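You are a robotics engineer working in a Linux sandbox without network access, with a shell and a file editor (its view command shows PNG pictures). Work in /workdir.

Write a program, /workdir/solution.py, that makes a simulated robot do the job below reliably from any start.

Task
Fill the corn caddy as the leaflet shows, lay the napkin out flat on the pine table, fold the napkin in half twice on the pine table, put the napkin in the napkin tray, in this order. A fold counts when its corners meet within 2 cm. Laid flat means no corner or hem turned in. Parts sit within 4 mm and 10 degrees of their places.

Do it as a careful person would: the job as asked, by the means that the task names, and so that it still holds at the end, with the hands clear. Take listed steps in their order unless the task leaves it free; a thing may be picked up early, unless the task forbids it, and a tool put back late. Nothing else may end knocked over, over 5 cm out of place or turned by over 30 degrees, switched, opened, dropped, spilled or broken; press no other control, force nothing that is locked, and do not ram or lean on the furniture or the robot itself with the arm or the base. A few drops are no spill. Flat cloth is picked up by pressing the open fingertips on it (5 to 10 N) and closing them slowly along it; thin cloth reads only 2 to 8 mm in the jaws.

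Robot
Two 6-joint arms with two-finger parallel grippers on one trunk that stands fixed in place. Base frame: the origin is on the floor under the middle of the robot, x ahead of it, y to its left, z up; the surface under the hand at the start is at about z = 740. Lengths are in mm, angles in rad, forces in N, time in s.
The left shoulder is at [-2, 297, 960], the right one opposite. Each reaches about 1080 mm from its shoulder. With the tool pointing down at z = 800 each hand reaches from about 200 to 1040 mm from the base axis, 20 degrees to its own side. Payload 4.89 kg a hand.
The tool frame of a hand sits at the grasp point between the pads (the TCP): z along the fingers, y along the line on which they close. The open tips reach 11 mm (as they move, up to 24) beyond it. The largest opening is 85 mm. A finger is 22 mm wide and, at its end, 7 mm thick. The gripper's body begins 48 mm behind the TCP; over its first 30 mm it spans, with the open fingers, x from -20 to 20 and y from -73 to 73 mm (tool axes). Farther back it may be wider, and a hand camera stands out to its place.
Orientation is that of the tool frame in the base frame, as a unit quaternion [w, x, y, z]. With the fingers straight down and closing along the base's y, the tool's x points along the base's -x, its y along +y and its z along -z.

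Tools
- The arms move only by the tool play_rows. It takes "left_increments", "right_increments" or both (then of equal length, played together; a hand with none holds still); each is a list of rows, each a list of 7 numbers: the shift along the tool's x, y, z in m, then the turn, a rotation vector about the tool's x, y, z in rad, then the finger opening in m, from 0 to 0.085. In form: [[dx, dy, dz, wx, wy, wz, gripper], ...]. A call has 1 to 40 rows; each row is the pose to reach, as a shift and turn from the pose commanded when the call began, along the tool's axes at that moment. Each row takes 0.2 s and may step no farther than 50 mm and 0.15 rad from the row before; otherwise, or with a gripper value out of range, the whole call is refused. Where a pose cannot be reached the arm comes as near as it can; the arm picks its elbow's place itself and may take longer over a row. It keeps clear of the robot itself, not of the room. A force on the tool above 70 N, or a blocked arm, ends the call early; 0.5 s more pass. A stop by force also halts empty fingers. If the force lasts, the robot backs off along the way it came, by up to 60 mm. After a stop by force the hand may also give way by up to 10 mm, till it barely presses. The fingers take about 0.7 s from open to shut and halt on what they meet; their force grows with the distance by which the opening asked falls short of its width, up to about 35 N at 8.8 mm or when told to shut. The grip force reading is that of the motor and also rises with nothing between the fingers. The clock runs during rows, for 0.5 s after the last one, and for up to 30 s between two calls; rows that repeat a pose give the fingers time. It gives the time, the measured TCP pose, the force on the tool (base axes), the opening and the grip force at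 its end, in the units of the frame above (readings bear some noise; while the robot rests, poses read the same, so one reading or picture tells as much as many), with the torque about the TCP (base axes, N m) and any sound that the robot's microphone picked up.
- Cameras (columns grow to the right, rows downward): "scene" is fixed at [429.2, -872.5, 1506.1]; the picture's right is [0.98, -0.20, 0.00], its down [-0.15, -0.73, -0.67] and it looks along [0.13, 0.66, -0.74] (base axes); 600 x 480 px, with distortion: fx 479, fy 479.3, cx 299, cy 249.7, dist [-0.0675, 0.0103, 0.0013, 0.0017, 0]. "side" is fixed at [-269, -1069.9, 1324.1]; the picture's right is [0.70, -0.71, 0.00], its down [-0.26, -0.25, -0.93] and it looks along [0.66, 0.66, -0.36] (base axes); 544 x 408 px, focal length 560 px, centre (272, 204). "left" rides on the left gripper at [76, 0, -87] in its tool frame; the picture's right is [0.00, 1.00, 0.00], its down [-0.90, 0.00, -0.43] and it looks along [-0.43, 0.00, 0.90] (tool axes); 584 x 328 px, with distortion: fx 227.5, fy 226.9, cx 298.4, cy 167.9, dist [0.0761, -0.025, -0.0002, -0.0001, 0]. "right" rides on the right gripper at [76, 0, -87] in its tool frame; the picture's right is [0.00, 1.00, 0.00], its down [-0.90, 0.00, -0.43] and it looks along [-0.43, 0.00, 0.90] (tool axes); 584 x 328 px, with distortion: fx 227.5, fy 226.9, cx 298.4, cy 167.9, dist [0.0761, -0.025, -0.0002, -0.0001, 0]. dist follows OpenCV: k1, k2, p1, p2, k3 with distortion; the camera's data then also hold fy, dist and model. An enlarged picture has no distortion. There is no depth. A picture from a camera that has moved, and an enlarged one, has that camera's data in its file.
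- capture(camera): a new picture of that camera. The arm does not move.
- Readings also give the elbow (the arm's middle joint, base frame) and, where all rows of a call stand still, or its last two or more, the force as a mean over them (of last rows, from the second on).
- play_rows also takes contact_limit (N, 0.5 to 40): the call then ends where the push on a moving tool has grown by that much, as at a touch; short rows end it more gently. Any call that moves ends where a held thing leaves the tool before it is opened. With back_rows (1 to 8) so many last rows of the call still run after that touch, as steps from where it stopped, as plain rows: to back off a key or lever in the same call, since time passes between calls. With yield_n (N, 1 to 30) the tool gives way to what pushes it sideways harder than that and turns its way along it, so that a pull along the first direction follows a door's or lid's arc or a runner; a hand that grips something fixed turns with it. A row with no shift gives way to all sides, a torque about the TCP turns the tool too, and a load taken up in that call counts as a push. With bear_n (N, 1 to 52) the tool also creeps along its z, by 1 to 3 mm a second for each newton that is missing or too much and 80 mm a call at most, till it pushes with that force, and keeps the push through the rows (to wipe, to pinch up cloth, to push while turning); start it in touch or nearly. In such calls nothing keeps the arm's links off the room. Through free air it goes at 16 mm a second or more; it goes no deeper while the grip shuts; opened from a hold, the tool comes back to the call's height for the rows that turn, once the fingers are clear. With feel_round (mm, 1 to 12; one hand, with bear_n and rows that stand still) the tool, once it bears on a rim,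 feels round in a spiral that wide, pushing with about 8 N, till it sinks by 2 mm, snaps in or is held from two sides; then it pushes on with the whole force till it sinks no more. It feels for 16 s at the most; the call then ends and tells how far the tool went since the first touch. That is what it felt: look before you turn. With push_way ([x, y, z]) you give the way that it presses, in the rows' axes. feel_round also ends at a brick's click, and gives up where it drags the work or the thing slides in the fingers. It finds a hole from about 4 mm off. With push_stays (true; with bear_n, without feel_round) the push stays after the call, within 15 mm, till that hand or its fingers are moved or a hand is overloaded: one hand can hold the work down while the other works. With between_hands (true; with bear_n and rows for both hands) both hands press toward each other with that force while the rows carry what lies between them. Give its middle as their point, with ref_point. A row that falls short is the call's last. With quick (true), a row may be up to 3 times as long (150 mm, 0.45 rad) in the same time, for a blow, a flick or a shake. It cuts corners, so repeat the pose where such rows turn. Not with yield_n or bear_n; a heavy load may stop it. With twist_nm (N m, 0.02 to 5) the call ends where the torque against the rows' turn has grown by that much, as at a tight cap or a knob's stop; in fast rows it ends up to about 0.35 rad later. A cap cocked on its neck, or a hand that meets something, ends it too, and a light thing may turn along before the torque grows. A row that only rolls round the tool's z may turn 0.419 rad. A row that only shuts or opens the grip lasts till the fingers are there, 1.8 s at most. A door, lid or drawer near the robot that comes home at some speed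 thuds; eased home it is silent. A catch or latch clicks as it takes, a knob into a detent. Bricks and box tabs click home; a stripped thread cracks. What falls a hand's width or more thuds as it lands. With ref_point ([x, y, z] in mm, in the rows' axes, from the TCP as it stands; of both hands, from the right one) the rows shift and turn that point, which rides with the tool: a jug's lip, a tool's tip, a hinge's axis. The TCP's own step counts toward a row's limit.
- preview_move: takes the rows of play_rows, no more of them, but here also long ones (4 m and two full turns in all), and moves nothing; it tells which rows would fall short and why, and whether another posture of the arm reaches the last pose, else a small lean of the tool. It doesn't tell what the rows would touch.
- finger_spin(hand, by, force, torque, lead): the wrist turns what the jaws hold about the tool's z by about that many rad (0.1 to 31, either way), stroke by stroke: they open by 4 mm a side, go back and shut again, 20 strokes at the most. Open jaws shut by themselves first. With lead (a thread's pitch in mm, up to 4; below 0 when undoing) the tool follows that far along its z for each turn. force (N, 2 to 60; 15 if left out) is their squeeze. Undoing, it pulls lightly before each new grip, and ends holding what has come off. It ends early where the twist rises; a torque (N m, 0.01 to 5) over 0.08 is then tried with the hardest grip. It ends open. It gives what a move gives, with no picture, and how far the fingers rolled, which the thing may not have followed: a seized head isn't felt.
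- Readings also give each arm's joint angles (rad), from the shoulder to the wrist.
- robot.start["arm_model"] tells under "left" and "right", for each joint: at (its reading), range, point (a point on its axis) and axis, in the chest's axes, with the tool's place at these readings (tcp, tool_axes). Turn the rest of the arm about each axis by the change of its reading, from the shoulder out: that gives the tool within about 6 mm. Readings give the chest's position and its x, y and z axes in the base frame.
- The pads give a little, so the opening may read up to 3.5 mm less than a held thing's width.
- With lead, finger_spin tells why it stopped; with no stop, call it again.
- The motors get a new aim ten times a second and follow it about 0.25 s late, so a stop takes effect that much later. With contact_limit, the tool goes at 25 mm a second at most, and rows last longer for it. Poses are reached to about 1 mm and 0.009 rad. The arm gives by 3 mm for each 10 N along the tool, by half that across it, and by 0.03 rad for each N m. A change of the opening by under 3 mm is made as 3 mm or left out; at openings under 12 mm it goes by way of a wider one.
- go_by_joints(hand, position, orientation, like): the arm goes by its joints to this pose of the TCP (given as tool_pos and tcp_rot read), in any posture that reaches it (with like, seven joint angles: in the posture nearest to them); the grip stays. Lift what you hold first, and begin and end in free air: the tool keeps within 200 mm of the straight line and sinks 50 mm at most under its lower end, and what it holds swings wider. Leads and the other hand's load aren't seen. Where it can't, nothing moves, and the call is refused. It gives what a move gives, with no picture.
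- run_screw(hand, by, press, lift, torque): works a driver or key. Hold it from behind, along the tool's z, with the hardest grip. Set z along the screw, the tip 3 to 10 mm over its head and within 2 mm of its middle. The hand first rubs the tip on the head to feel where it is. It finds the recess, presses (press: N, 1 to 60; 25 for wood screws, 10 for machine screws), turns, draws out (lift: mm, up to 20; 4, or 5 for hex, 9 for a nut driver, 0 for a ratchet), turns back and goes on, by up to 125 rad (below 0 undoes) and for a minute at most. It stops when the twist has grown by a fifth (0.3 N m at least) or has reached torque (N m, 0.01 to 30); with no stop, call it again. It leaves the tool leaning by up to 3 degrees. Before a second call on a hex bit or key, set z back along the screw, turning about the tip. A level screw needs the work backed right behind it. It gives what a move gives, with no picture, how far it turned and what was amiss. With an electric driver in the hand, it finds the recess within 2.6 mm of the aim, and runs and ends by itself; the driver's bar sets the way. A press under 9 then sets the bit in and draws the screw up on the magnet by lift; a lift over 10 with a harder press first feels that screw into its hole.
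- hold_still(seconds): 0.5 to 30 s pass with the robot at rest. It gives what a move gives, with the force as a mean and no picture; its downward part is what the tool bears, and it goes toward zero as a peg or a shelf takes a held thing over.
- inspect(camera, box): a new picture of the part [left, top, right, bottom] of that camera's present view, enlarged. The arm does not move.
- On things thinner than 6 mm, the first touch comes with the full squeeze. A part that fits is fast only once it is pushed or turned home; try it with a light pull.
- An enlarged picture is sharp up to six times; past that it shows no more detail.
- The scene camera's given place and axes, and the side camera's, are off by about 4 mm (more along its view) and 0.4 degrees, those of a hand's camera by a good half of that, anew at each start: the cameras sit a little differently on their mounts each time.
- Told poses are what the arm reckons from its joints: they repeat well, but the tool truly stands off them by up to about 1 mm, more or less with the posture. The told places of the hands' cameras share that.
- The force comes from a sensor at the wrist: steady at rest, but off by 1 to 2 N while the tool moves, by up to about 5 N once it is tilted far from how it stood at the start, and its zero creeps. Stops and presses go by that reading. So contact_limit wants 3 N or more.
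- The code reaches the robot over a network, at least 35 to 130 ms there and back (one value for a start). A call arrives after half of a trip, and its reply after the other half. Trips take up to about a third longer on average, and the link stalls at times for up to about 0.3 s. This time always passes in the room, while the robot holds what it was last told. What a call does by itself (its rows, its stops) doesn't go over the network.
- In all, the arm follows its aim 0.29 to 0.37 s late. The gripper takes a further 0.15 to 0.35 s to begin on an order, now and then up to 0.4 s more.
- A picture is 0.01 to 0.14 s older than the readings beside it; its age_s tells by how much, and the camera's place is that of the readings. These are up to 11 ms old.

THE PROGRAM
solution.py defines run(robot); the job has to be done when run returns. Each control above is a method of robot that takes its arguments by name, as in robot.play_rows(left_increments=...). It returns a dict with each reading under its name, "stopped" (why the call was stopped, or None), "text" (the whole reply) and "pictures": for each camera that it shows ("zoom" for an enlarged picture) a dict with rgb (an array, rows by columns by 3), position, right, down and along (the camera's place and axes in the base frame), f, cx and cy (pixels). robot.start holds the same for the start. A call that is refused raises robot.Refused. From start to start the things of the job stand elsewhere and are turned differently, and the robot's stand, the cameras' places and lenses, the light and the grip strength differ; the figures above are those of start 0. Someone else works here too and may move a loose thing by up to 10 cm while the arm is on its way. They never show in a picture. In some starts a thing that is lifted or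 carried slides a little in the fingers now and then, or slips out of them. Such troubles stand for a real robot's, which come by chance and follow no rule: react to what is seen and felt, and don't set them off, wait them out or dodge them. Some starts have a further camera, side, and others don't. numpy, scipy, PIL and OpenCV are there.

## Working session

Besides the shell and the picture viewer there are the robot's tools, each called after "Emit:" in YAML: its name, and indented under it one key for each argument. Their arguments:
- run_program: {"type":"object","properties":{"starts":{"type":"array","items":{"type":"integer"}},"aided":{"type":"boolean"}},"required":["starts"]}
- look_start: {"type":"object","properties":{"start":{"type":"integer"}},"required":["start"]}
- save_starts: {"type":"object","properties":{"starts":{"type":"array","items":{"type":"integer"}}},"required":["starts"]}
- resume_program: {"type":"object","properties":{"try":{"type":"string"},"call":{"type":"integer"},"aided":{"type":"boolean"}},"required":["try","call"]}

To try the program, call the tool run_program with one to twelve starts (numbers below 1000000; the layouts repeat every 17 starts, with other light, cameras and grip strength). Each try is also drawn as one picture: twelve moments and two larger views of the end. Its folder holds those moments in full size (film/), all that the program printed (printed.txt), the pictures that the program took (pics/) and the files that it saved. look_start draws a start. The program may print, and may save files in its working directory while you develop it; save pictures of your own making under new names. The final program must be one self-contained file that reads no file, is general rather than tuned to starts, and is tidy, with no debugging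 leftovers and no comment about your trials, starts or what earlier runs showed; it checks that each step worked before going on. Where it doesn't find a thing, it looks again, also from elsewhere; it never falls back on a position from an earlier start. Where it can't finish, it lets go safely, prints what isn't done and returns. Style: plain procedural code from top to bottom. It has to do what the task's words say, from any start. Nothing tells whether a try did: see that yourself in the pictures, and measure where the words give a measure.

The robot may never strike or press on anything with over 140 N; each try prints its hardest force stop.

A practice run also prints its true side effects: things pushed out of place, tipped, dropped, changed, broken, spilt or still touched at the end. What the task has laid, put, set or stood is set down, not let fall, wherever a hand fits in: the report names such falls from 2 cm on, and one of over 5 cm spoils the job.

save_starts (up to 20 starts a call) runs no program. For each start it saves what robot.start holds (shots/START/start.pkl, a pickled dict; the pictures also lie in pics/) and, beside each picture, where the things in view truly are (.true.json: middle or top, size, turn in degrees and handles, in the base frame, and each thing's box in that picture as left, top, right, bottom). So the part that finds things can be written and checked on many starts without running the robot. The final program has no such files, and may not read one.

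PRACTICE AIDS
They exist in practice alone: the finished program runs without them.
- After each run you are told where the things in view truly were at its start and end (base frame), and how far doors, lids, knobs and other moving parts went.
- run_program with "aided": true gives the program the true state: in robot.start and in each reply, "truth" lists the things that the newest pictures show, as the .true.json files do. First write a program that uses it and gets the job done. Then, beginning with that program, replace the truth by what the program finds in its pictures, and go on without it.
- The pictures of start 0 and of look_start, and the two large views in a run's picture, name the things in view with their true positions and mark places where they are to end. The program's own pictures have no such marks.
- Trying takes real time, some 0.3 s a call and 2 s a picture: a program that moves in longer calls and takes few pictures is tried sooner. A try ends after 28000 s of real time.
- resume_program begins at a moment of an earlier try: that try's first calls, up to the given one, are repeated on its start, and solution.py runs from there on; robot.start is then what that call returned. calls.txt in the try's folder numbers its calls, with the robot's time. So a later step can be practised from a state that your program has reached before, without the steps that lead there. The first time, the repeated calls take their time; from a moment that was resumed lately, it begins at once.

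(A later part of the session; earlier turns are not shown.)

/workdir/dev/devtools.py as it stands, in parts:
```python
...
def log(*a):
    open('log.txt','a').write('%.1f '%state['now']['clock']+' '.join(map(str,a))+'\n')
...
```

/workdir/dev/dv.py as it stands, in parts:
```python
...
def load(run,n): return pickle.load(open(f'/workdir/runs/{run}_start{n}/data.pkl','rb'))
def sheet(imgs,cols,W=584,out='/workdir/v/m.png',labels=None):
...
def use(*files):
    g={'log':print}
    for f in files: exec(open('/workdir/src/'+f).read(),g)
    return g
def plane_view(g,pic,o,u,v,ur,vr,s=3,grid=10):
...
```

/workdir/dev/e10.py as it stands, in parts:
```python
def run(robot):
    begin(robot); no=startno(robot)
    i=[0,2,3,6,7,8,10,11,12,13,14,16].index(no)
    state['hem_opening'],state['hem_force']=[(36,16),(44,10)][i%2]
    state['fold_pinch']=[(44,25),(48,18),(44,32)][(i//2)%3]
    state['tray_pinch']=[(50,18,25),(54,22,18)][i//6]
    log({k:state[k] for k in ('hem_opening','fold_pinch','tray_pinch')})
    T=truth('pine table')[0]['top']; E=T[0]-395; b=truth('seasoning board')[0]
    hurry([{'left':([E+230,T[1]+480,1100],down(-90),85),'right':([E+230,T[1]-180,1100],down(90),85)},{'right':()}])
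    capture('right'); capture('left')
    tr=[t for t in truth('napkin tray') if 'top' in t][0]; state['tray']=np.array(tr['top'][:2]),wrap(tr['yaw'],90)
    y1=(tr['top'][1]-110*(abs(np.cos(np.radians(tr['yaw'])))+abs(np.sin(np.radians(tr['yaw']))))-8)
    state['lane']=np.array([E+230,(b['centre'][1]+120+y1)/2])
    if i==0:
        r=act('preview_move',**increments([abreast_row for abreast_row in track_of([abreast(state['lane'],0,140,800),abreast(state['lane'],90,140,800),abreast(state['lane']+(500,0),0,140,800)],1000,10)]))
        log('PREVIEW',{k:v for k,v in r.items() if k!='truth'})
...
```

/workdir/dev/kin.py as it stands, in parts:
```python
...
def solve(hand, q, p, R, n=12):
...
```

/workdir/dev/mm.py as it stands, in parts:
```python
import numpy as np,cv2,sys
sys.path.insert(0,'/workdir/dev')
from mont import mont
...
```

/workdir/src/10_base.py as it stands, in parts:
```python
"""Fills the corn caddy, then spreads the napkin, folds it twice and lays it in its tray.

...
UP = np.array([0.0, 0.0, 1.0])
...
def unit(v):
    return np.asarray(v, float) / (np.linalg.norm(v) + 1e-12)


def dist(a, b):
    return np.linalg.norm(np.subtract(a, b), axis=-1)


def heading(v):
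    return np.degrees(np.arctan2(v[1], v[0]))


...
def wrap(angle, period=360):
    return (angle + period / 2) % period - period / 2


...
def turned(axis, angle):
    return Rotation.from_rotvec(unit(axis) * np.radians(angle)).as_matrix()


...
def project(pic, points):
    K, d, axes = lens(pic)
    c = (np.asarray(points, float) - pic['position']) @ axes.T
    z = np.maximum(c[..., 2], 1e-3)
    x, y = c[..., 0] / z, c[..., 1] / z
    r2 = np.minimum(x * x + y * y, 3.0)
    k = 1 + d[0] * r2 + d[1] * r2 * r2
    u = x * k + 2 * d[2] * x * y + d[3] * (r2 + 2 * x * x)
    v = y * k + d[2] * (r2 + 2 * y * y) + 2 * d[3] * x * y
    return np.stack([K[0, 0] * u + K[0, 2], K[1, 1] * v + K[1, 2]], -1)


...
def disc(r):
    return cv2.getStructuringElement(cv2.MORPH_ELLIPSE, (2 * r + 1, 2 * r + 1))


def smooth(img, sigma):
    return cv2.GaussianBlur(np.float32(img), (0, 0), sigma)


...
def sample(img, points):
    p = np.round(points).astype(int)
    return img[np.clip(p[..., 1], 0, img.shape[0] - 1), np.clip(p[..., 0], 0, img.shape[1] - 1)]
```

View /workdir/v/m.png

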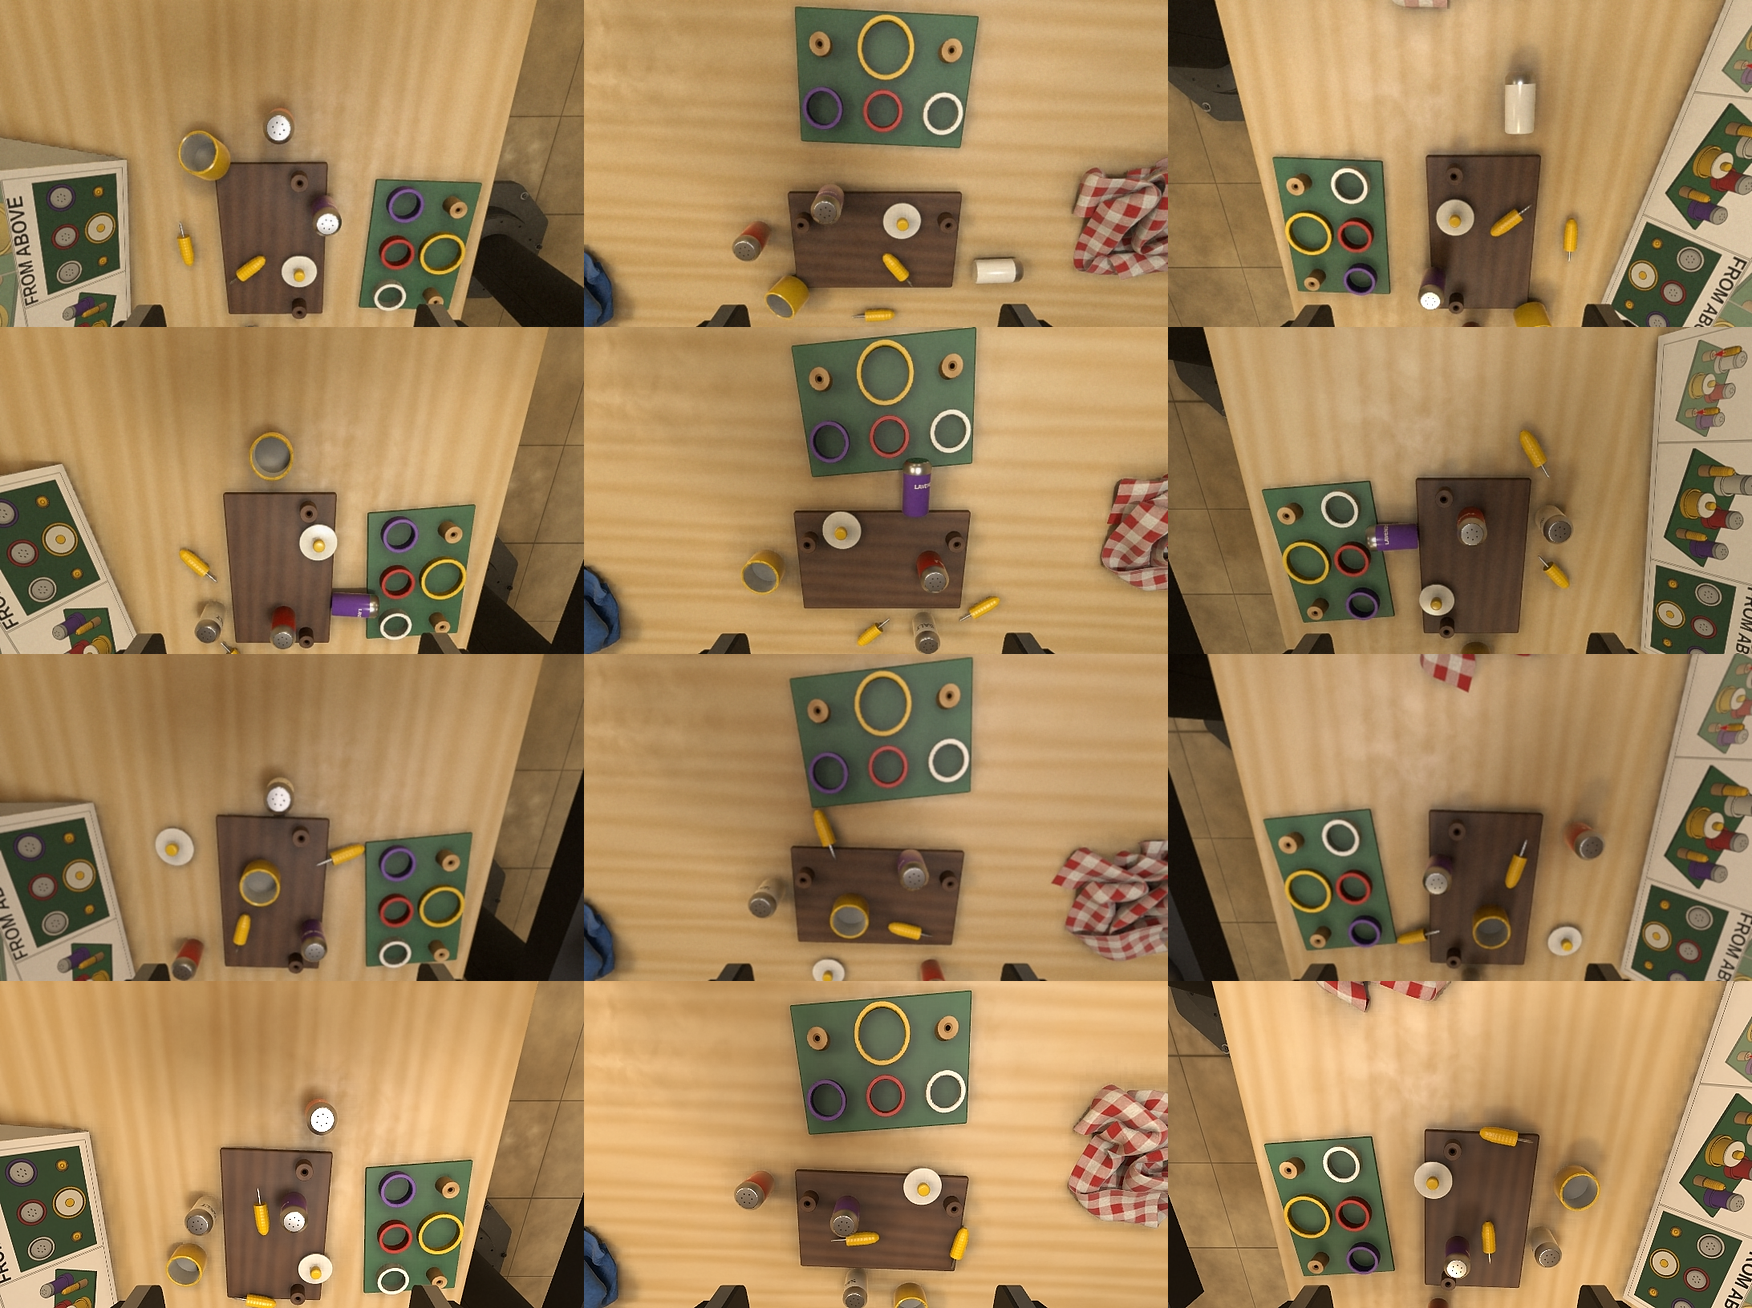

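```bash
cd /workdir; python3 - <<'E'
import sys; sys.path.insert(0,'dev')
from dv import *
ims=[]
for n in (1,14,15):
    d=load('021',n); ims+=[t[1]['rgb'][:,110:474] for t in d[9:23]]
sheet(ims,7,250)
E
```

```text
(no output)
```

View /workdir/v/m.png

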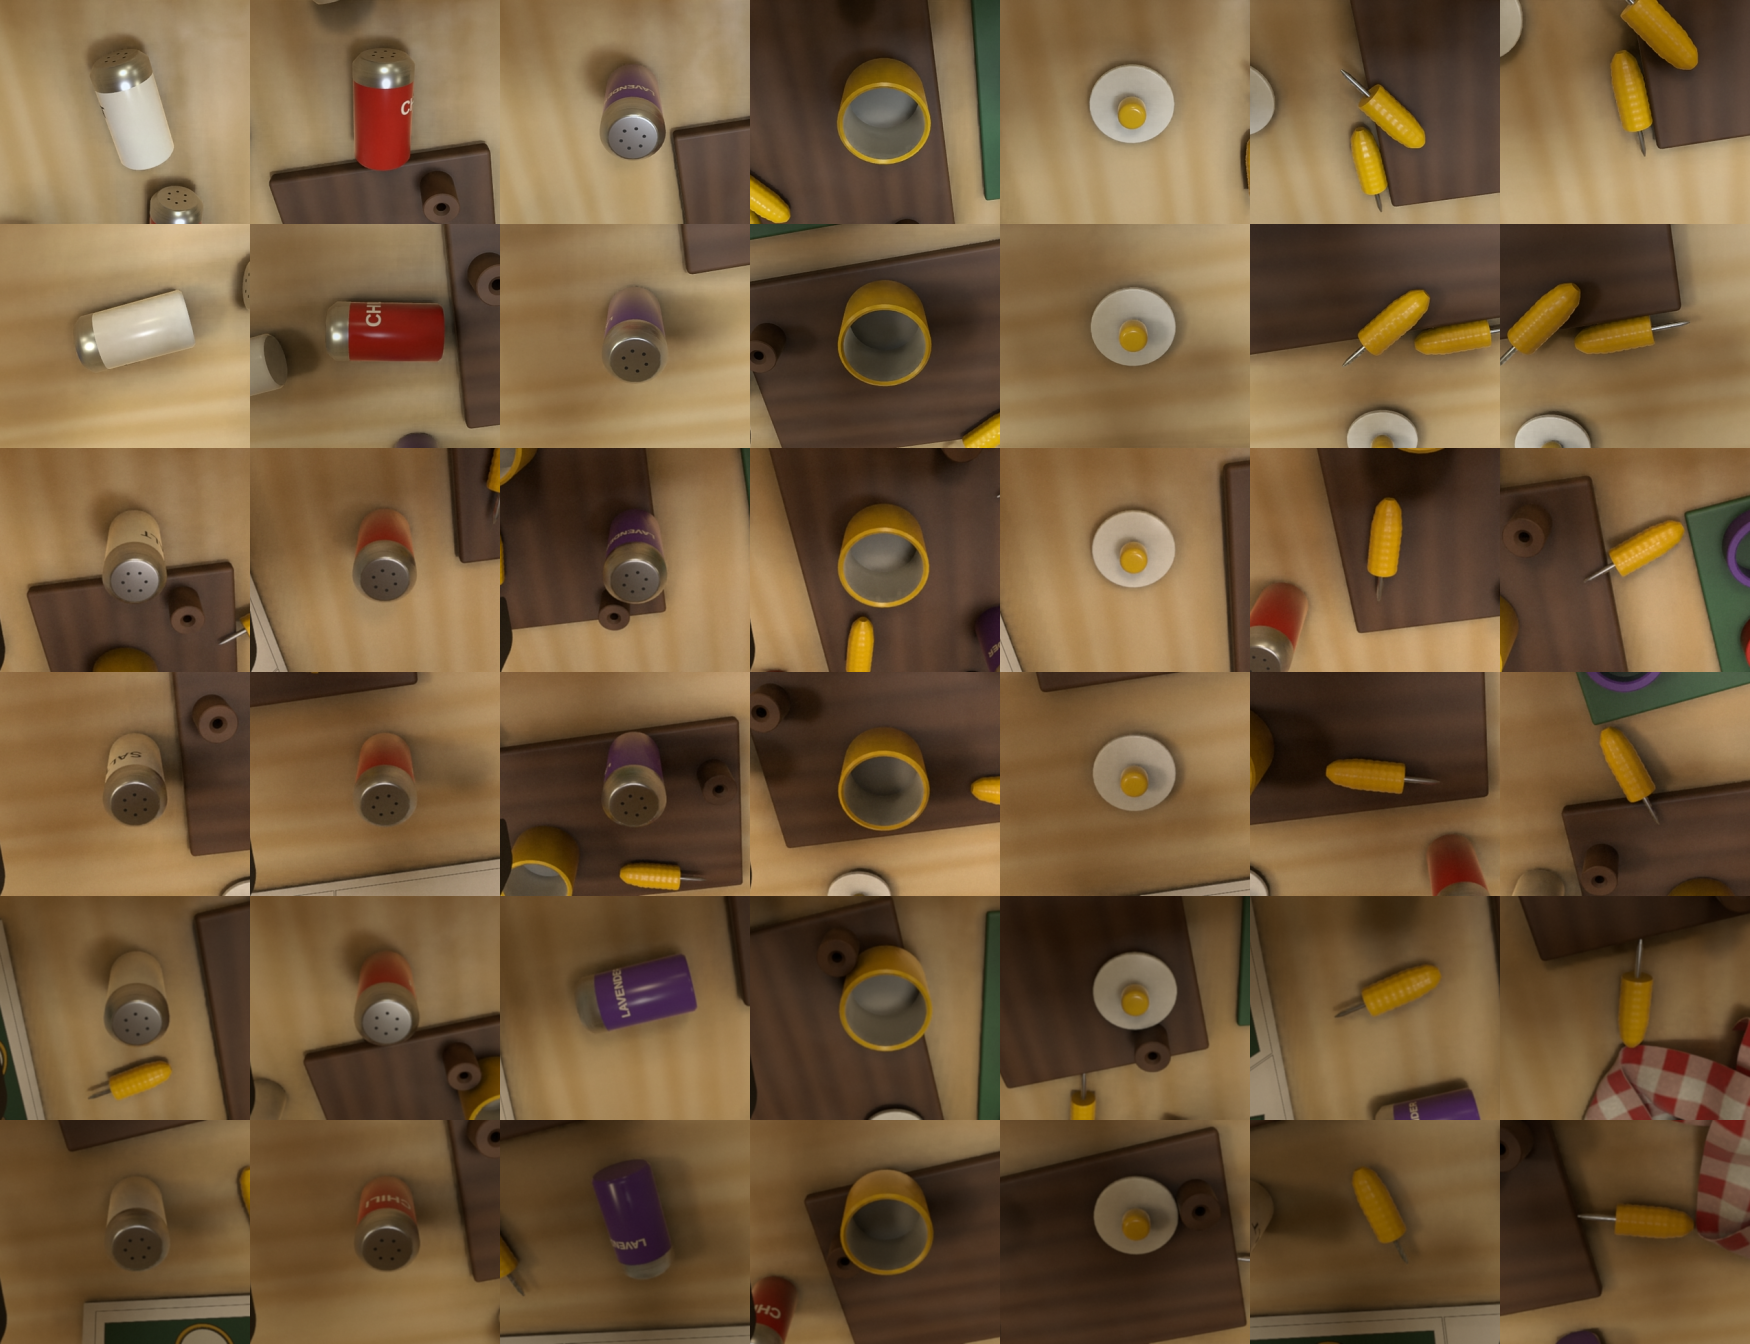

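```bash
cd /workdir; python3 - <<'E'
import sys; sys.path.insert(0,'dev')
from dv import *
g=use('10_base.py'); d=load('021',0)
C=np.array([457,-394,0.]); u=np.r_[g['towards'](-80),0]; v=np.r_[g['towards'](10),0]
ims=[]
for k,z in ((7,762),(6,762),(23,762),(24,762)):
    ims.append(plane_view(g,d[k][1],C+[0,0,z],u,v,(-110,110),(-80,80),s=4))
sheet(ims,2,880)
E
```

```text
(no output)
```

View /workdir/v/m.png

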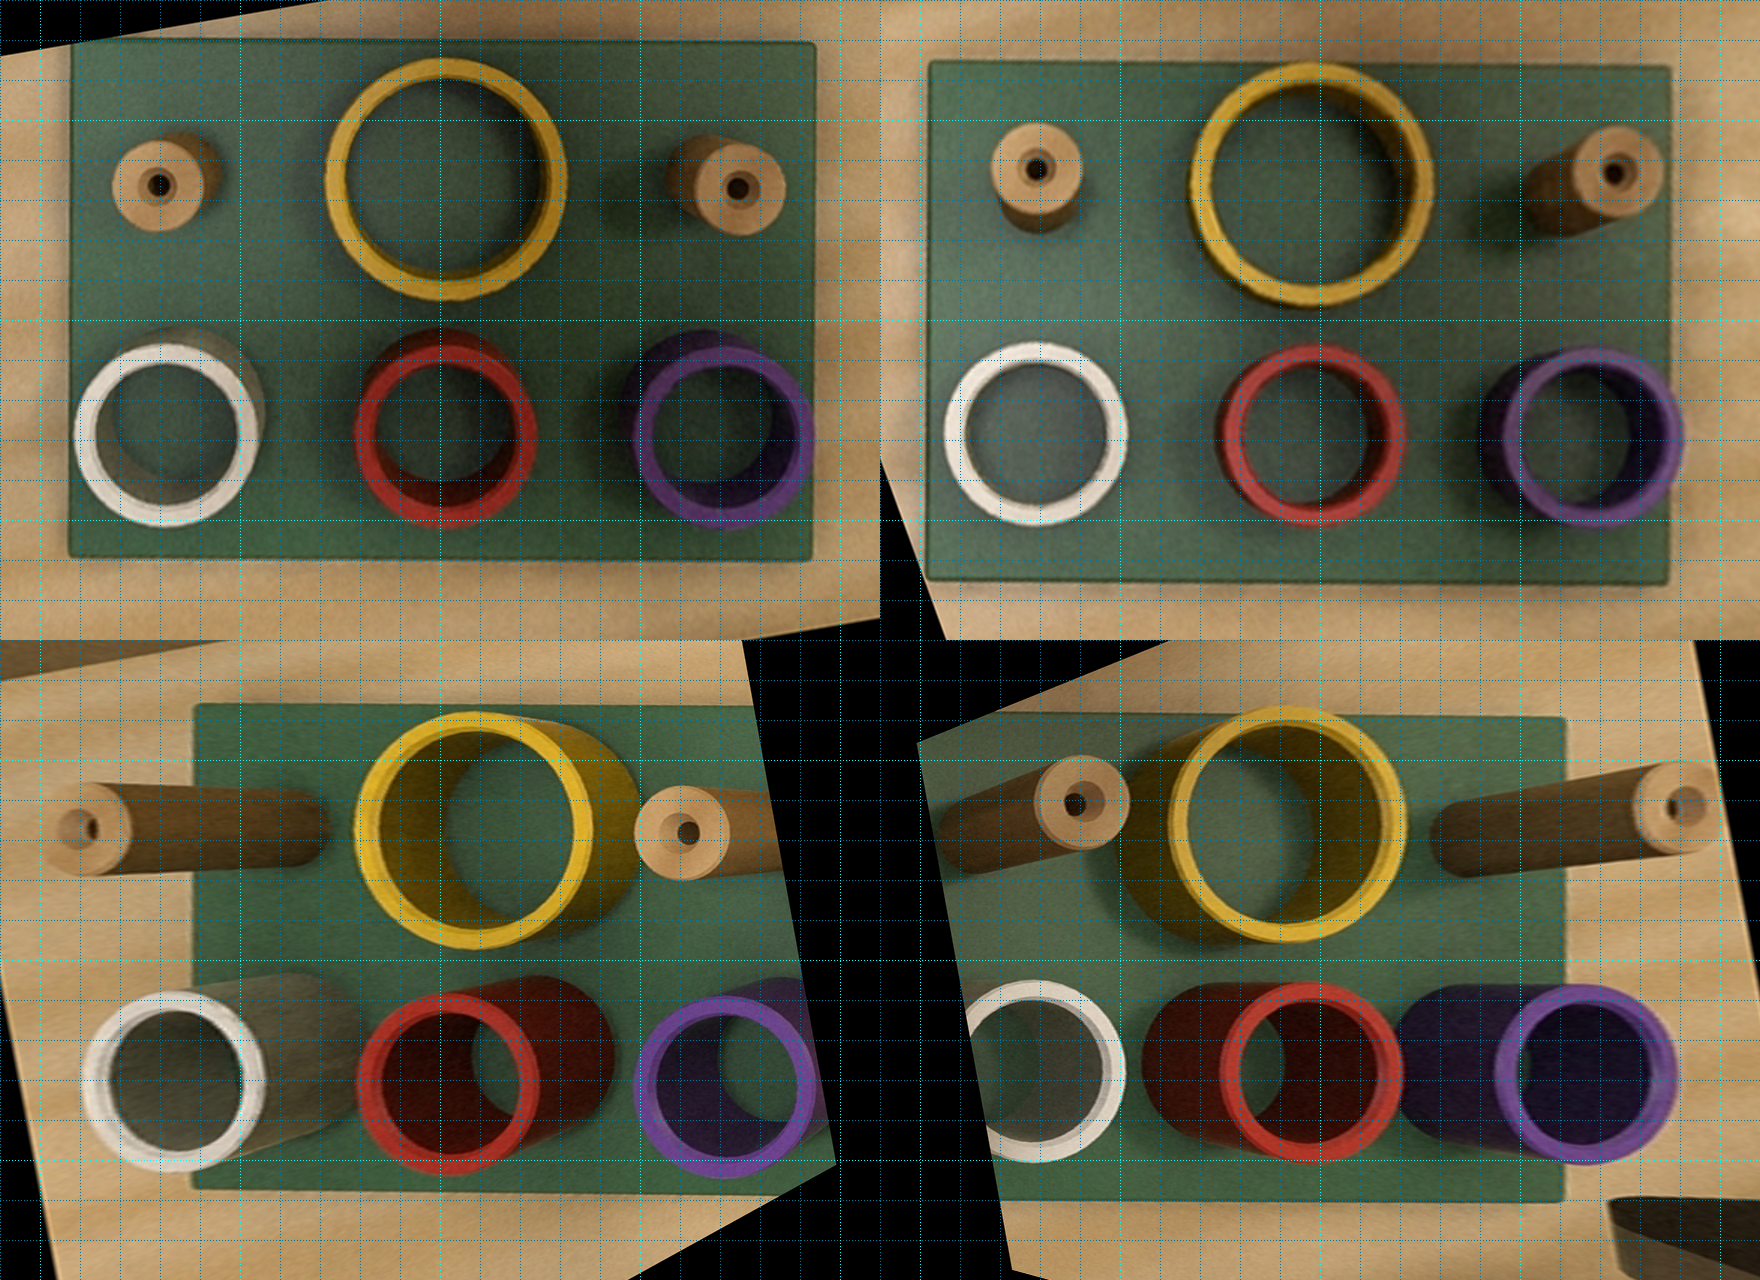

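```bash
cd /workdir
python3 - <<'E'
import re
s=open('/workdir/src/10_base.py').read()
s=s.replace("return np.asarray(v, float) / (np.linalg.norm(v) + 1e-12)","return np.asarray(v, float) / (np.linalg.norm(v, axis=-1, keepdims=True) + 1e-12)")
open('/workdir/src/10_base.py','w').write(s)
E
python3 - <<'E'
import sys; sys.path.insert(0,'dev')
from dv import *
import ast
g=use('10_base.py'); ims=[]
for n,name,k in ((1,'chili',0),(1,'salt',0),(1,'corn',0),(11,'corn',1),(11,'chili',1),(13,'corn',1)):
    d=load('021',n); c=[t for t in d if t[0].startswith(name)]
    t=c[k*len(c)//2]; ce=np.array(ast.literal_eval(t[0][t[0].index('('):])); yaw=[x for dd in d for x in dd[3] if x.get('centre')==list(ce)][0]['yaw']
    u=np.r_[g['towards'](yaw),0]; v=np.r_[g['towards'](yaw+90),0]
    ims.append(plane_view(g,t[1],ce,u,v,(-30,30),(-42,42),s=9.5,grid=5))
sheet([i.transpose(1,0,2) for i in ims],2,798)
E
```

```text
(no output)
```

View /workdir/v/m.png

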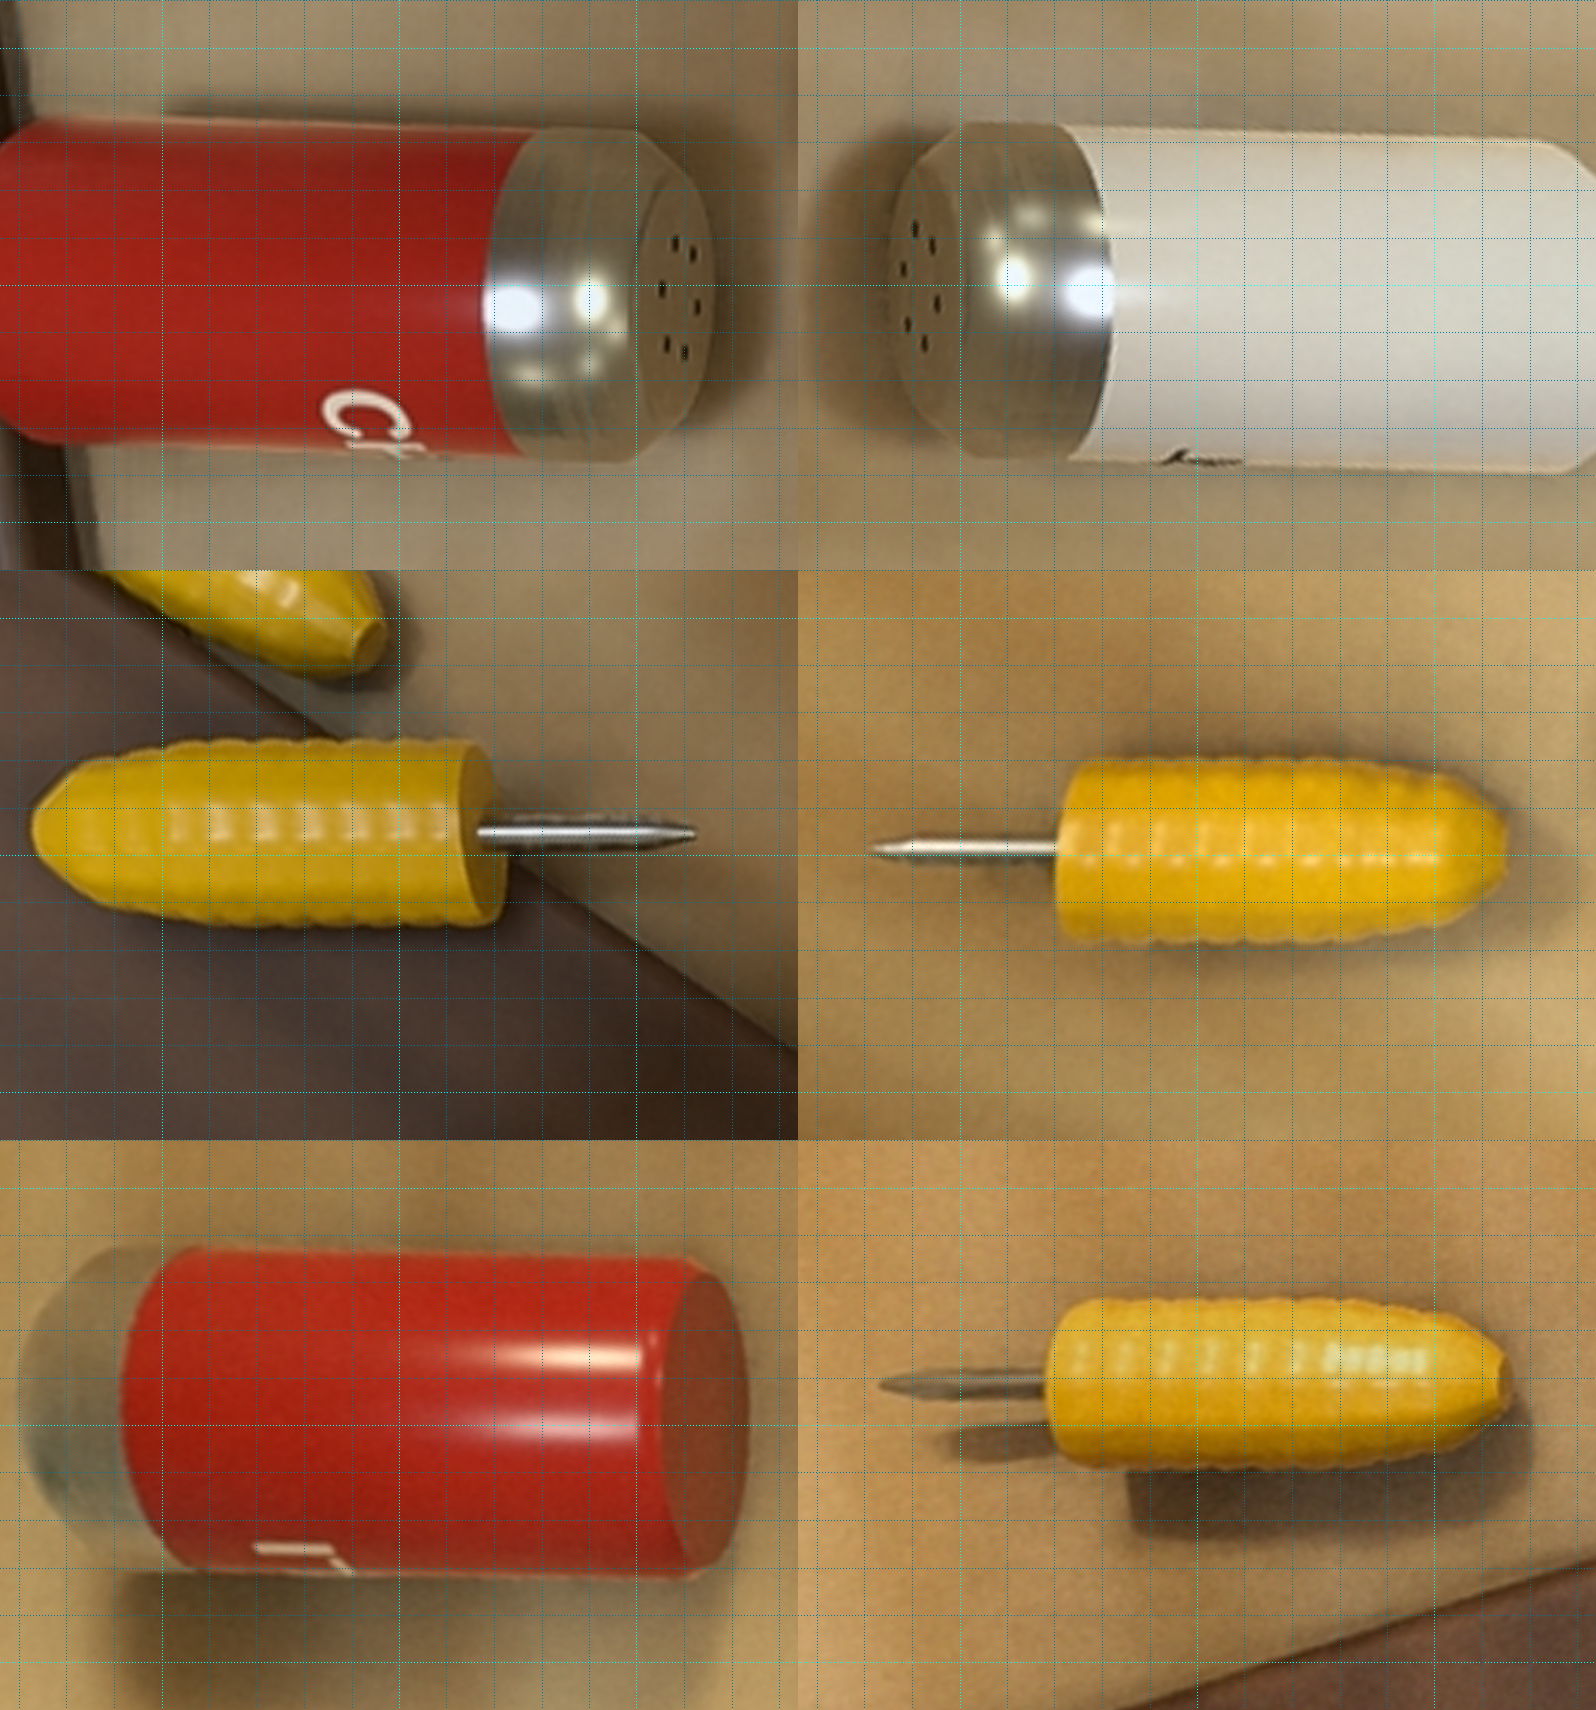

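```bash
cd /workdir; cat > src/20_shapes.py <<'E'


# ---------------------------------------------------------------- the shapes of the things

SHADES = ('yellow', 'red', 'purple', 'white', 'grey', 'green', 'brown', 'other')


def lathe(profile, at=(0, 0), sides=40):
    """A turned piece. The profile runs up its outside as (radius, height, shade from there on, whether a line shows there)."""
    fine = []
    for (r0, h0, shade, line), (r1, h1, _, _) in zip(profile, profile[1:]):
        n = int(np.hypot(r1 - r0, h1 - h0) / 3.5) + 1
        fine += [(r0 + (r1 - r0) * k / n, h0 + (h1 - h0) * k / n, SHADES.index(shade), line and k == 0) for k in range(n)]
    r, h, shade, line = np.array(fine + [(*profile[-1][:2], 0, 0)], float).T[:, :, None]
    angle = np.arange(sides) * 2 * np.pi / sides

    def around(radial, up, turn):
        return np.dstack([radial * np.cos(angle + turn), radial * np.sin(angle + turn), up + 0 * angle])
    corner, step = around(r, h, -np.pi / sides) + (*at, 0), 2 * np.pi / sides
    normal = unit(around(np.diff(h, axis=0), -np.diff(r, axis=0), 0))
    middle = around((r[1:] + r[:-1]) / 2, (h[1:] + h[:-1]) / 2, 0) + (*at, 0)
    area = np.hypot(np.diff(r, axis=0), np.diff(h, axis=0)) * (r[1:] + r[:-1]) / 2 * step + 0 * angle
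    skin = np.dstack([middle, normal, area, shade[:-1] + 0 * angle])
    rounds = np.dstack([around(r, h, 0)[1:-1] + (*at, 0), around(r * step, 0, np.pi / 2)[1:-1], normal[:-1], normal[1:],
                        line[1:-1] + 0 * angle])
    lengthwise = np.dstack([(corner[1:] + corner[:-1]) / 2, np.diff(corner, axis=0), np.roll(normal, 1, 1), normal, 0 * area])
    section = cv2.fillPoly(np.zeros((300, 140), np.uint8), [np.int32(np.c_[r, h] * 4 + 8)], 1)
    section[:, :10] = section[:, 10:11]
    return {'skin': skin.reshape(-1, 8), 'edges': np.vstack([rounds.reshape(-1, 13), lengthwise.reshape(-1, 13)]),
            'at': at, 'section': cv2.erode(section, disc(2))}


def slab(length, breadth, height, shade):
    """A flat board with its length along x."""
    X, Y = np.meshgrid(np.linspace(-0.5, 0.5, 47) * length, np.linspace(-0.5, 0.5, 30) * breadth)
    skin = [(x, y, height, 0, 0, 1, length * breadth / X.size, SHADES.index(shade)) for x, y in zip(X.flat, Y.flat)]
    edges = []
    for out in np.array([(1, 0, 0), (0, 1, 0), (-1, 0, 0), (0, -1, 0)]):
        along = np.cross(UP, out) * (length, breadth, 0)
        for f in np.linspace(-0.47, 0.47, 20):
            p = out * (length, breadth, 0) / 2 + f * along
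            edges += [(*(p + height * UP), *unit(along) * 2, *out, *UP, 0), (*p, *unit(along) * 2, *out, *-UP, 0)]
    return {'skin': np.array(skin), 'edges': np.array(edges), 'half': np.array([length, breadth, 2 * height]) / 2}


def shape_of(*pieces):
    return {'pieces': pieces, 'skin': np.vstack([p['skin'] for p in pieces]), 'edges': np.vstack([p['edges'] for p in pieces])}


def shaker(shade):
    return shape_of(lathe([(0, 0, shade, 0), (15.5, 0, shade, 0), (17, 1.5, shade, 0), (17, D['cap'], 'grey', 1), (17, D['cone'], 'grey', 0),
                           (D['top'], 65, 'grey', 1), (0, 65, '', 0)]))


def ring(at, bore, height, shade):
    return lathe([(bore + D['wall'], D['plate'], shade, 1), (bore + D['wall'], height, shade, 1), (bore + D['cham'], height, shade, 0),
                  (bore, height - D['cham'], shade, 1), (bore, D['plate'], '', 0)], at)


def post(at, radius, foot, height, shade):
    return lathe([(radius, foot, shade, 1), (radius, height, shade, 1), (D['sink'], height, shade, 1), (D['hole'], height - D['sinkd'], shade, 1),
                  (D['hole'], foot, '', 0)], at, 24)


def make_shapes():
    S = {'salt': (-D['rx'], D['ry']), 'chili': (0, D['ry']), 'lavender': (D['rx'], D['ry']), 'cup': (0, D['cy']),
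         'holder 1': (-D['px'], D['py']), 'holder 2': (D['px'], D['py'])}
    return {
        'salt': shaker('white'), 'chili': shaker('red'), 'lavender': shaker('purple'),
        'cup': shape_of(lathe([(0, 0, 'yellow', 0), (D['cupb'], 0, 'yellow', 0), (25, D['cupc'], 'yellow', 0), (25, 40, 'yellow', 0),
                               (D['cupi'], 40, 'grey', 1), (D['cupi'], 3, 'grey', 0), (0, 3, '', 0)])),
        'lid': shape_of(lathe([(0, 0, 'white', 0), (20, 0, 'white', 0), (20, D['l0'], 'white', 0), (25, D['l0'], 'white', 0), (25, D['l1'], 'white', 0),
                               (D['kr'], D['l2'], 'yellow', 1), (D['kr'], D['l3'], 'yellow', 0), (D['kt'], 25, 'yellow', 0), (0, 25, '', 0)])),
        'holder': shape_of(lathe([(0, 0, 'grey', 0), (1.5, 5, 'grey', 0), (1.5, 22, 'yellow', 0), (D['h0'], 22, 'yellow', 1), (D['h1'], 24, 'yellow', 0),
                                  (D['h1'], 49, 'yellow', 0), (D['h2'], 61, 'yellow', 0), (D['h3'], 67, 'yellow', 0), (0, 67, '', 0)])),
        'caddy': shape_of(slab(200, 140, D['plate'], 'green'), ring(S['salt'], D['bore'], D['rh'], 'white'), ring(S['chili'], D['bore'], D['rh'], 'red'),
                          ring(S['lavender'], D['bore'], D['rh'], 'purple'), ring(S['cup'], D['cbore'], D['ch'], 'yellow'),
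                          post(S['holder 1'], D['pr'], D['plate'], 32, 'other'), post(S['holder 2'], D['pr'], D['plate'], 32, 'other')),
        'board': shape_of(slab(230, 145, 12, 'brown'), post((-D['bx'], D['by']), D['br'], 12, 37, 'brown'), post((D['bx'], D['by']), D['br'], 12, 37, 'brown'))}


D = dict(cap=52, cone=60, top=12, wall=4.7, plate=6, cham=1.5, sink=5, hole=2.7, sinkd=2.5, rx=70, ry=30, cy=-33, px=68, py=-33, bore=17.8, rh=22,
         cbore=25.8, ch=20, pr=11, cupb=23, cupc=2, cupi=22, l0=5, l1=9, l2=9.5, l3=23, kr=8, kt=6, h0=8, h1=9, h2=7, h3=3, bx=97, by=-27, br=10)
SHAPES = make_shapes()


def thing(kind, place, axes):
    return {'kind': kind, 'p': np.array(place, float), 'R': np.array(axes, float)}


def placed(item, points):
    return np.asarray(points, float) @ item['R'].T + item['p']


def inside(item, points):
    q = (points - item['p']) @ item['R']
    hit = np.zeros(q.shape[:-1], bool)
    for piece in SHAPES[item['kind']]['pieces']:
        if 'half' in piece:
            hit |= (np.abs(q) < piece['half'] - 0.5).all(-1)
        else:
            hit |= sample(piece['section'], np.stack([dist(q[..., :2], piece['at']), q[..., 2]], -1) * 4 + 8) > 0
    return hit


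def hidden(points, eye, items):
    """Which of the points lie behind one of the things, seen from `eye`."""
    way = points[:, None] + unit(eye - points)[:, None] * np.geomspace(1.5, 90, 26)[:, None]
    hit = np.zeros(len(points), bool)
    for item in items:
        hit |= inside(item, way).any(1)
    return hit


# ---------------------------------------------------------------- fitting shapes to the edges in pictures

def in_view(pic, px):
    return ((px > 1) & (px < np.array(pic['rgb'].shape[1::-1]) - 2)).all(-1)


def colours_at(image, px):
    px = np.float32(px).reshape(len(px), -1, 2)
    return cv2.remap(image, px[..., 0], px[..., 1], cv2.INTER_LINEAR, borderMode=cv2.BORDER_REPLICATE)


def edges_near(item, pic, reach, others):
    """The points of the thing's visible lines, the way across each, and the edges that the picture shows that way."""
    edges, eye = SHAPES[item['kind']]['edges'], pic['position']
    to_eye = (eye - item['p']) @ item['R'] - edges[:, :3]
    one, two = (edges[:, 6:9] * to_eye).sum(1) > 0, (edges[:, 9:12] * to_eye).sum(1) > 0
    pick = np.flatnonzero((one != two) | (one & (edges[:, 12] > 0)))
    pick = pick[in_view(pic, project(pic, placed(item, edges[pick, :3])))]
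    pick = pick[~hidden(placed(item, edges[pick, :3]), eye, [item, *others])]
    if len(pick) == 0:
        return None
    X, along = placed(item, edges[pick, :3]), edges[pick, 3:6] @ item['R'].T
    across = np.cross(along, unit(X - eye))
    weight, across = np.linalg.norm(across, axis=1), unit(across)
    grain = max(0.15, 0.5 * dist(X.mean(0), eye) / pic['f'])
    d = np.arange(-int(reach / grain) - 4, int(reach / grain) + 5) * grain
    line = X[:, None] + d[:, None] * across[:, None]
    seen = sum(colours_at(pic['tones'], project(pic, line + f * along[:, None])) for f in (-0.33, 0, 0.33)) / 3
    fine, wide = (np.linalg.norm(ndimage.gaussian_filter1d(seen, s, axis=1, order=1, mode='nearest'), axis=2) for s in (1.5, 6))
    a, b, c = fine[:, :-2], fine[:, 1:-1], fine[:, 2:]
    peak = np.clip(b - 0.8 * wide[:, 1:-1], 0, None) * (b >= a) * (b > c)
    return {'X': X, 'across': across, 'weight': weight, 'pick': pick, 'grain': grain,
            'offset': d[1:-1] + grain * np.clip((c - a) / (2 * (2 * b - a - c) + 1e-9), -0.5, 0.5),
            'strength': peak ** 2 / (peak ** 2 + 0.012 ** 2) * np.sqrt(peak / (peak.max(1, keepdims=True) + 1e-9))}


def match_edges(found, slopes, stiffness, pull, reach):
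    """The change of the unknowns that lays the lines best on the edges found, and the share of the lines that then lie on one."""
    x = np.zeros(len(stiffness))
    for blur in np.geomspace(reach / 1.5, 0.35, 14):
        A, b, met = np.diag(stiffness), stiffness * pull, 0
        for f, J in zip(found, slopes):
            w = f['strength'] * np.exp(-0.5 * ((f['offset'] - (J @ x)[:, None]) / max(blur, 1.5 * f['grain'])) ** 2)
            trust = f['weight'] / (w.sum(1) + 0.15) * (0.25 / f['grain']) ** 2 * 0.3 / blur
            A, b = A + J.T @ (J * (trust * w.sum(1))[:, None]), b + J.T @ (trust * (w * f['offset']).sum(1))
            met += f['weight'] @ w.max(1)
        x = np.linalg.solve(A, b)
    return x, met / sum(f['weight'].sum() for f in found)


def lever(f, centre, axes):
    """How far each line moves across itself for a shift along the axes and a turn round them about `centre`."""
    return np.c_[f['across'] @ axes, np.cross(f['X'] - centre, f['across']) @ axes]


def middle(item):
    return placed(item, SHAPES[item['kind']]['skin'][:, :3].mean(0))


def nudged(item, x, centre, axes):
    turn = Rotation.from_rotvec(axes @ x[3:6]).as_matrix()
    return {**item, 'p': centre + turn @ (item['p'] - centre) + axes @ x[:3], 'R': turn @ item['R']}


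def fit(item, pics, play, reaches=(5, 2), others=(), axes=np.eye(3)):
    """Fits a thing to the pictures. `play` is how far it may be off along the axes (mm) and round them (degrees)."""
    stiffness = 1 / np.r_[play[:3], np.radians(play[3:])] ** 2
    total, met = np.zeros(6), 0
    for reach in reaches:
        found = [f for f in (edges_near(item, pic, reach, others) for pic in pics) if f]
        if not found:
            break
        centre = middle(item)
        x, met = match_edges(found, [lever(f, centre, axes) for f in found], stiffness, -total, reach)
        item, total = nudged(item, x, centre, axes), total + x
    return {**item, 'met': met}


def with_tones(pic):
    L = np.log(smooth(pic['rgb'], 0.6) + 14)
    pic['tones'] = L.mean(2, keepdims=True) * 0.6 + (L - L.mean(2, keepdims=True)) * 1.6
    return pic
E
cat > dev/fitdev.py <<'E'
import sys,ast,time; sys.path.insert(0,'/workdir/dev')
from dv import *
g=use('10_base.py','20_shapes.py'); globals().update(g)
KIND={'salt shaker':'salt','chili shaker':'chili','lavender shaker':'lavender','butter cup':'cup','butter cup lid':'lid','corn holder':'holder','corn caddy':'caddy','seasoning board':'board'}
H={'salt':65,'chili':65,'lavender':65,'cup':40,'lid':25,'holder':67,'caddy':32,'board':37}
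def true_things(d):
    T={(t['name'],tuple(t['centre'])):t for x in d for t in x[3] if 'centre' in t and t['name'] in KIND}
    out=[]
    for (nm,c),t in T.items():
        k=KIND[nm]; o=dict(thing(k,np.array(c)-[0,0,H[k]/2],turned(UP,t['yaw'])),tag=nm+str(c),t=t)
        if t['tilt']==0: o['p'][2]=t['foot_top_z'][0]
        out.append(o)
    return out
def flips(o):
    t=o['t']; c=np.array(t['centre']); out=[]
    for s in (90,-90,0,180):
        R=turned(UP,t['yaw']+s)@turned([0,1,0],t['tilt']); out.append({**o,'R':R,'p':c-R[:,2]*H[o['kind']]/2})
    return out
def prep(d):
    for tag,pic,(p,R),tr in d:
        with_tones(pic); pic['tool']=(p,R)
        for k in ('position','right','down','along'): pic[k]=np.array(pic[k],float)
        pic['told']={k:pic[k].copy() for k in ('position','right','down','along')}
def correct(pic,c):
    R=pic['tool'][1]; T=Rotation.from_rotvec(R@c[3:]).as_matrix()
    pic['position']=pic['told']['position']+R@c[:3]
    for k in ('right','down','along'): pic[k]=T@pic['told'][k]
def calib(item,pics,c=None,reaches=(8,4,2,1.5)):
    c=np.zeros(6) if c is None else c
    st=1/np.r_[20,20,.3,.002,.002,.1,3,3,3,.008,.008,.008]**2
    for reach in reaches:
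        for p in pics: correct(p,c)
        found=[edges_near(item,p,reach,[]) for p in pics]; ce=middle(item)
        x,met=match_edges(found,[np.c_[lever(f,ce,np.eye(3)),-lever(f,p['position'],p['tool'][1])] for f,p in zip(found,pics)],st,np.r_[0,0,740-item['p'][2],0,0,0,-c],reach)
        item=nudged(item,x,ce,np.eye(3)); c=c+x[6:]
    for p in pics: correct(p,c)
    return item,c,met
def draw(pic,items,s=1.5):
    im=cv2.resize(pic['rgb'],None,fx=s,fy=s,interpolation=cv2.INTER_CUBIC)
    for it in items:
        f=edges_near(it,pic,1,[o for o in items if o is not it])
        if f:
            for q in (project(pic,f['X'])+.5)*s-.5: cv2.circle(im,(int(q[0]*16),int(q[1]*16)),10,(0,255,255),-1,cv2.LINE_AA,4)
    return im
NS=(0,1,4,5,7,9,10,11,13,14,15,16)
E
python3 - <<'E'
exec(open('/workdir/dev/fitdev.py').read())
ims=[]
for n in NS:
    d=load('021',n); prep(d); T=true_things(d); cad=[t for t in T if t['kind']=='caddy'][0]
    pics=[x[1] for x in d if x[0] in('caddy','survey0','survey1','survey2')]; t0=time.time()
    it,c,met=calib(cad,pics)
    print(n,(it['p']-cad['p']).round(2),round(wrap(heading(it['R'][:,0])-cad['t']['yaw']),2),c[:3].round(2),np.degrees(c[3:]).round(2),round(met,2),round(time.time()-t0,2),[ (fit(it,[p],(5,5,.01,.01,.01,3))['p']-it['p'])[:2].round(2).tolist() for p in pics[3:]])
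    if n==0:
        for x in d: correct(x[1],c)
        ims=[draw(d[k][1],[it]) for k in (6,7,23,24)]
sheet(ims,2,876)
E
```

```text
Traceback (most recent call last):
  File "<stdin>", line 1, in <module>
  File "<string>", line 3, in <module>
  File "/workdir/dev/dv.py", line 15, in use
    for f in files: exec(open('/workdir/src/'+f).read(),g)
                    ~~~~^^^^^^^^^^^^^^^^^^^^^^^^^^^^^^^^^^
  File "<string>", line 84, in <module>
  File "<string>", line 69, in make_shapes
  File "<string>", line 51, in shaker
  File "<string>", line 24, in lathe
  File "<string>", line 18, in around
ValueError: all the input array dimensions except for the concatenation axis must match exactly, but along dimension 0, the array at index 0 has size 32 and the array at index 2 has size 1
```

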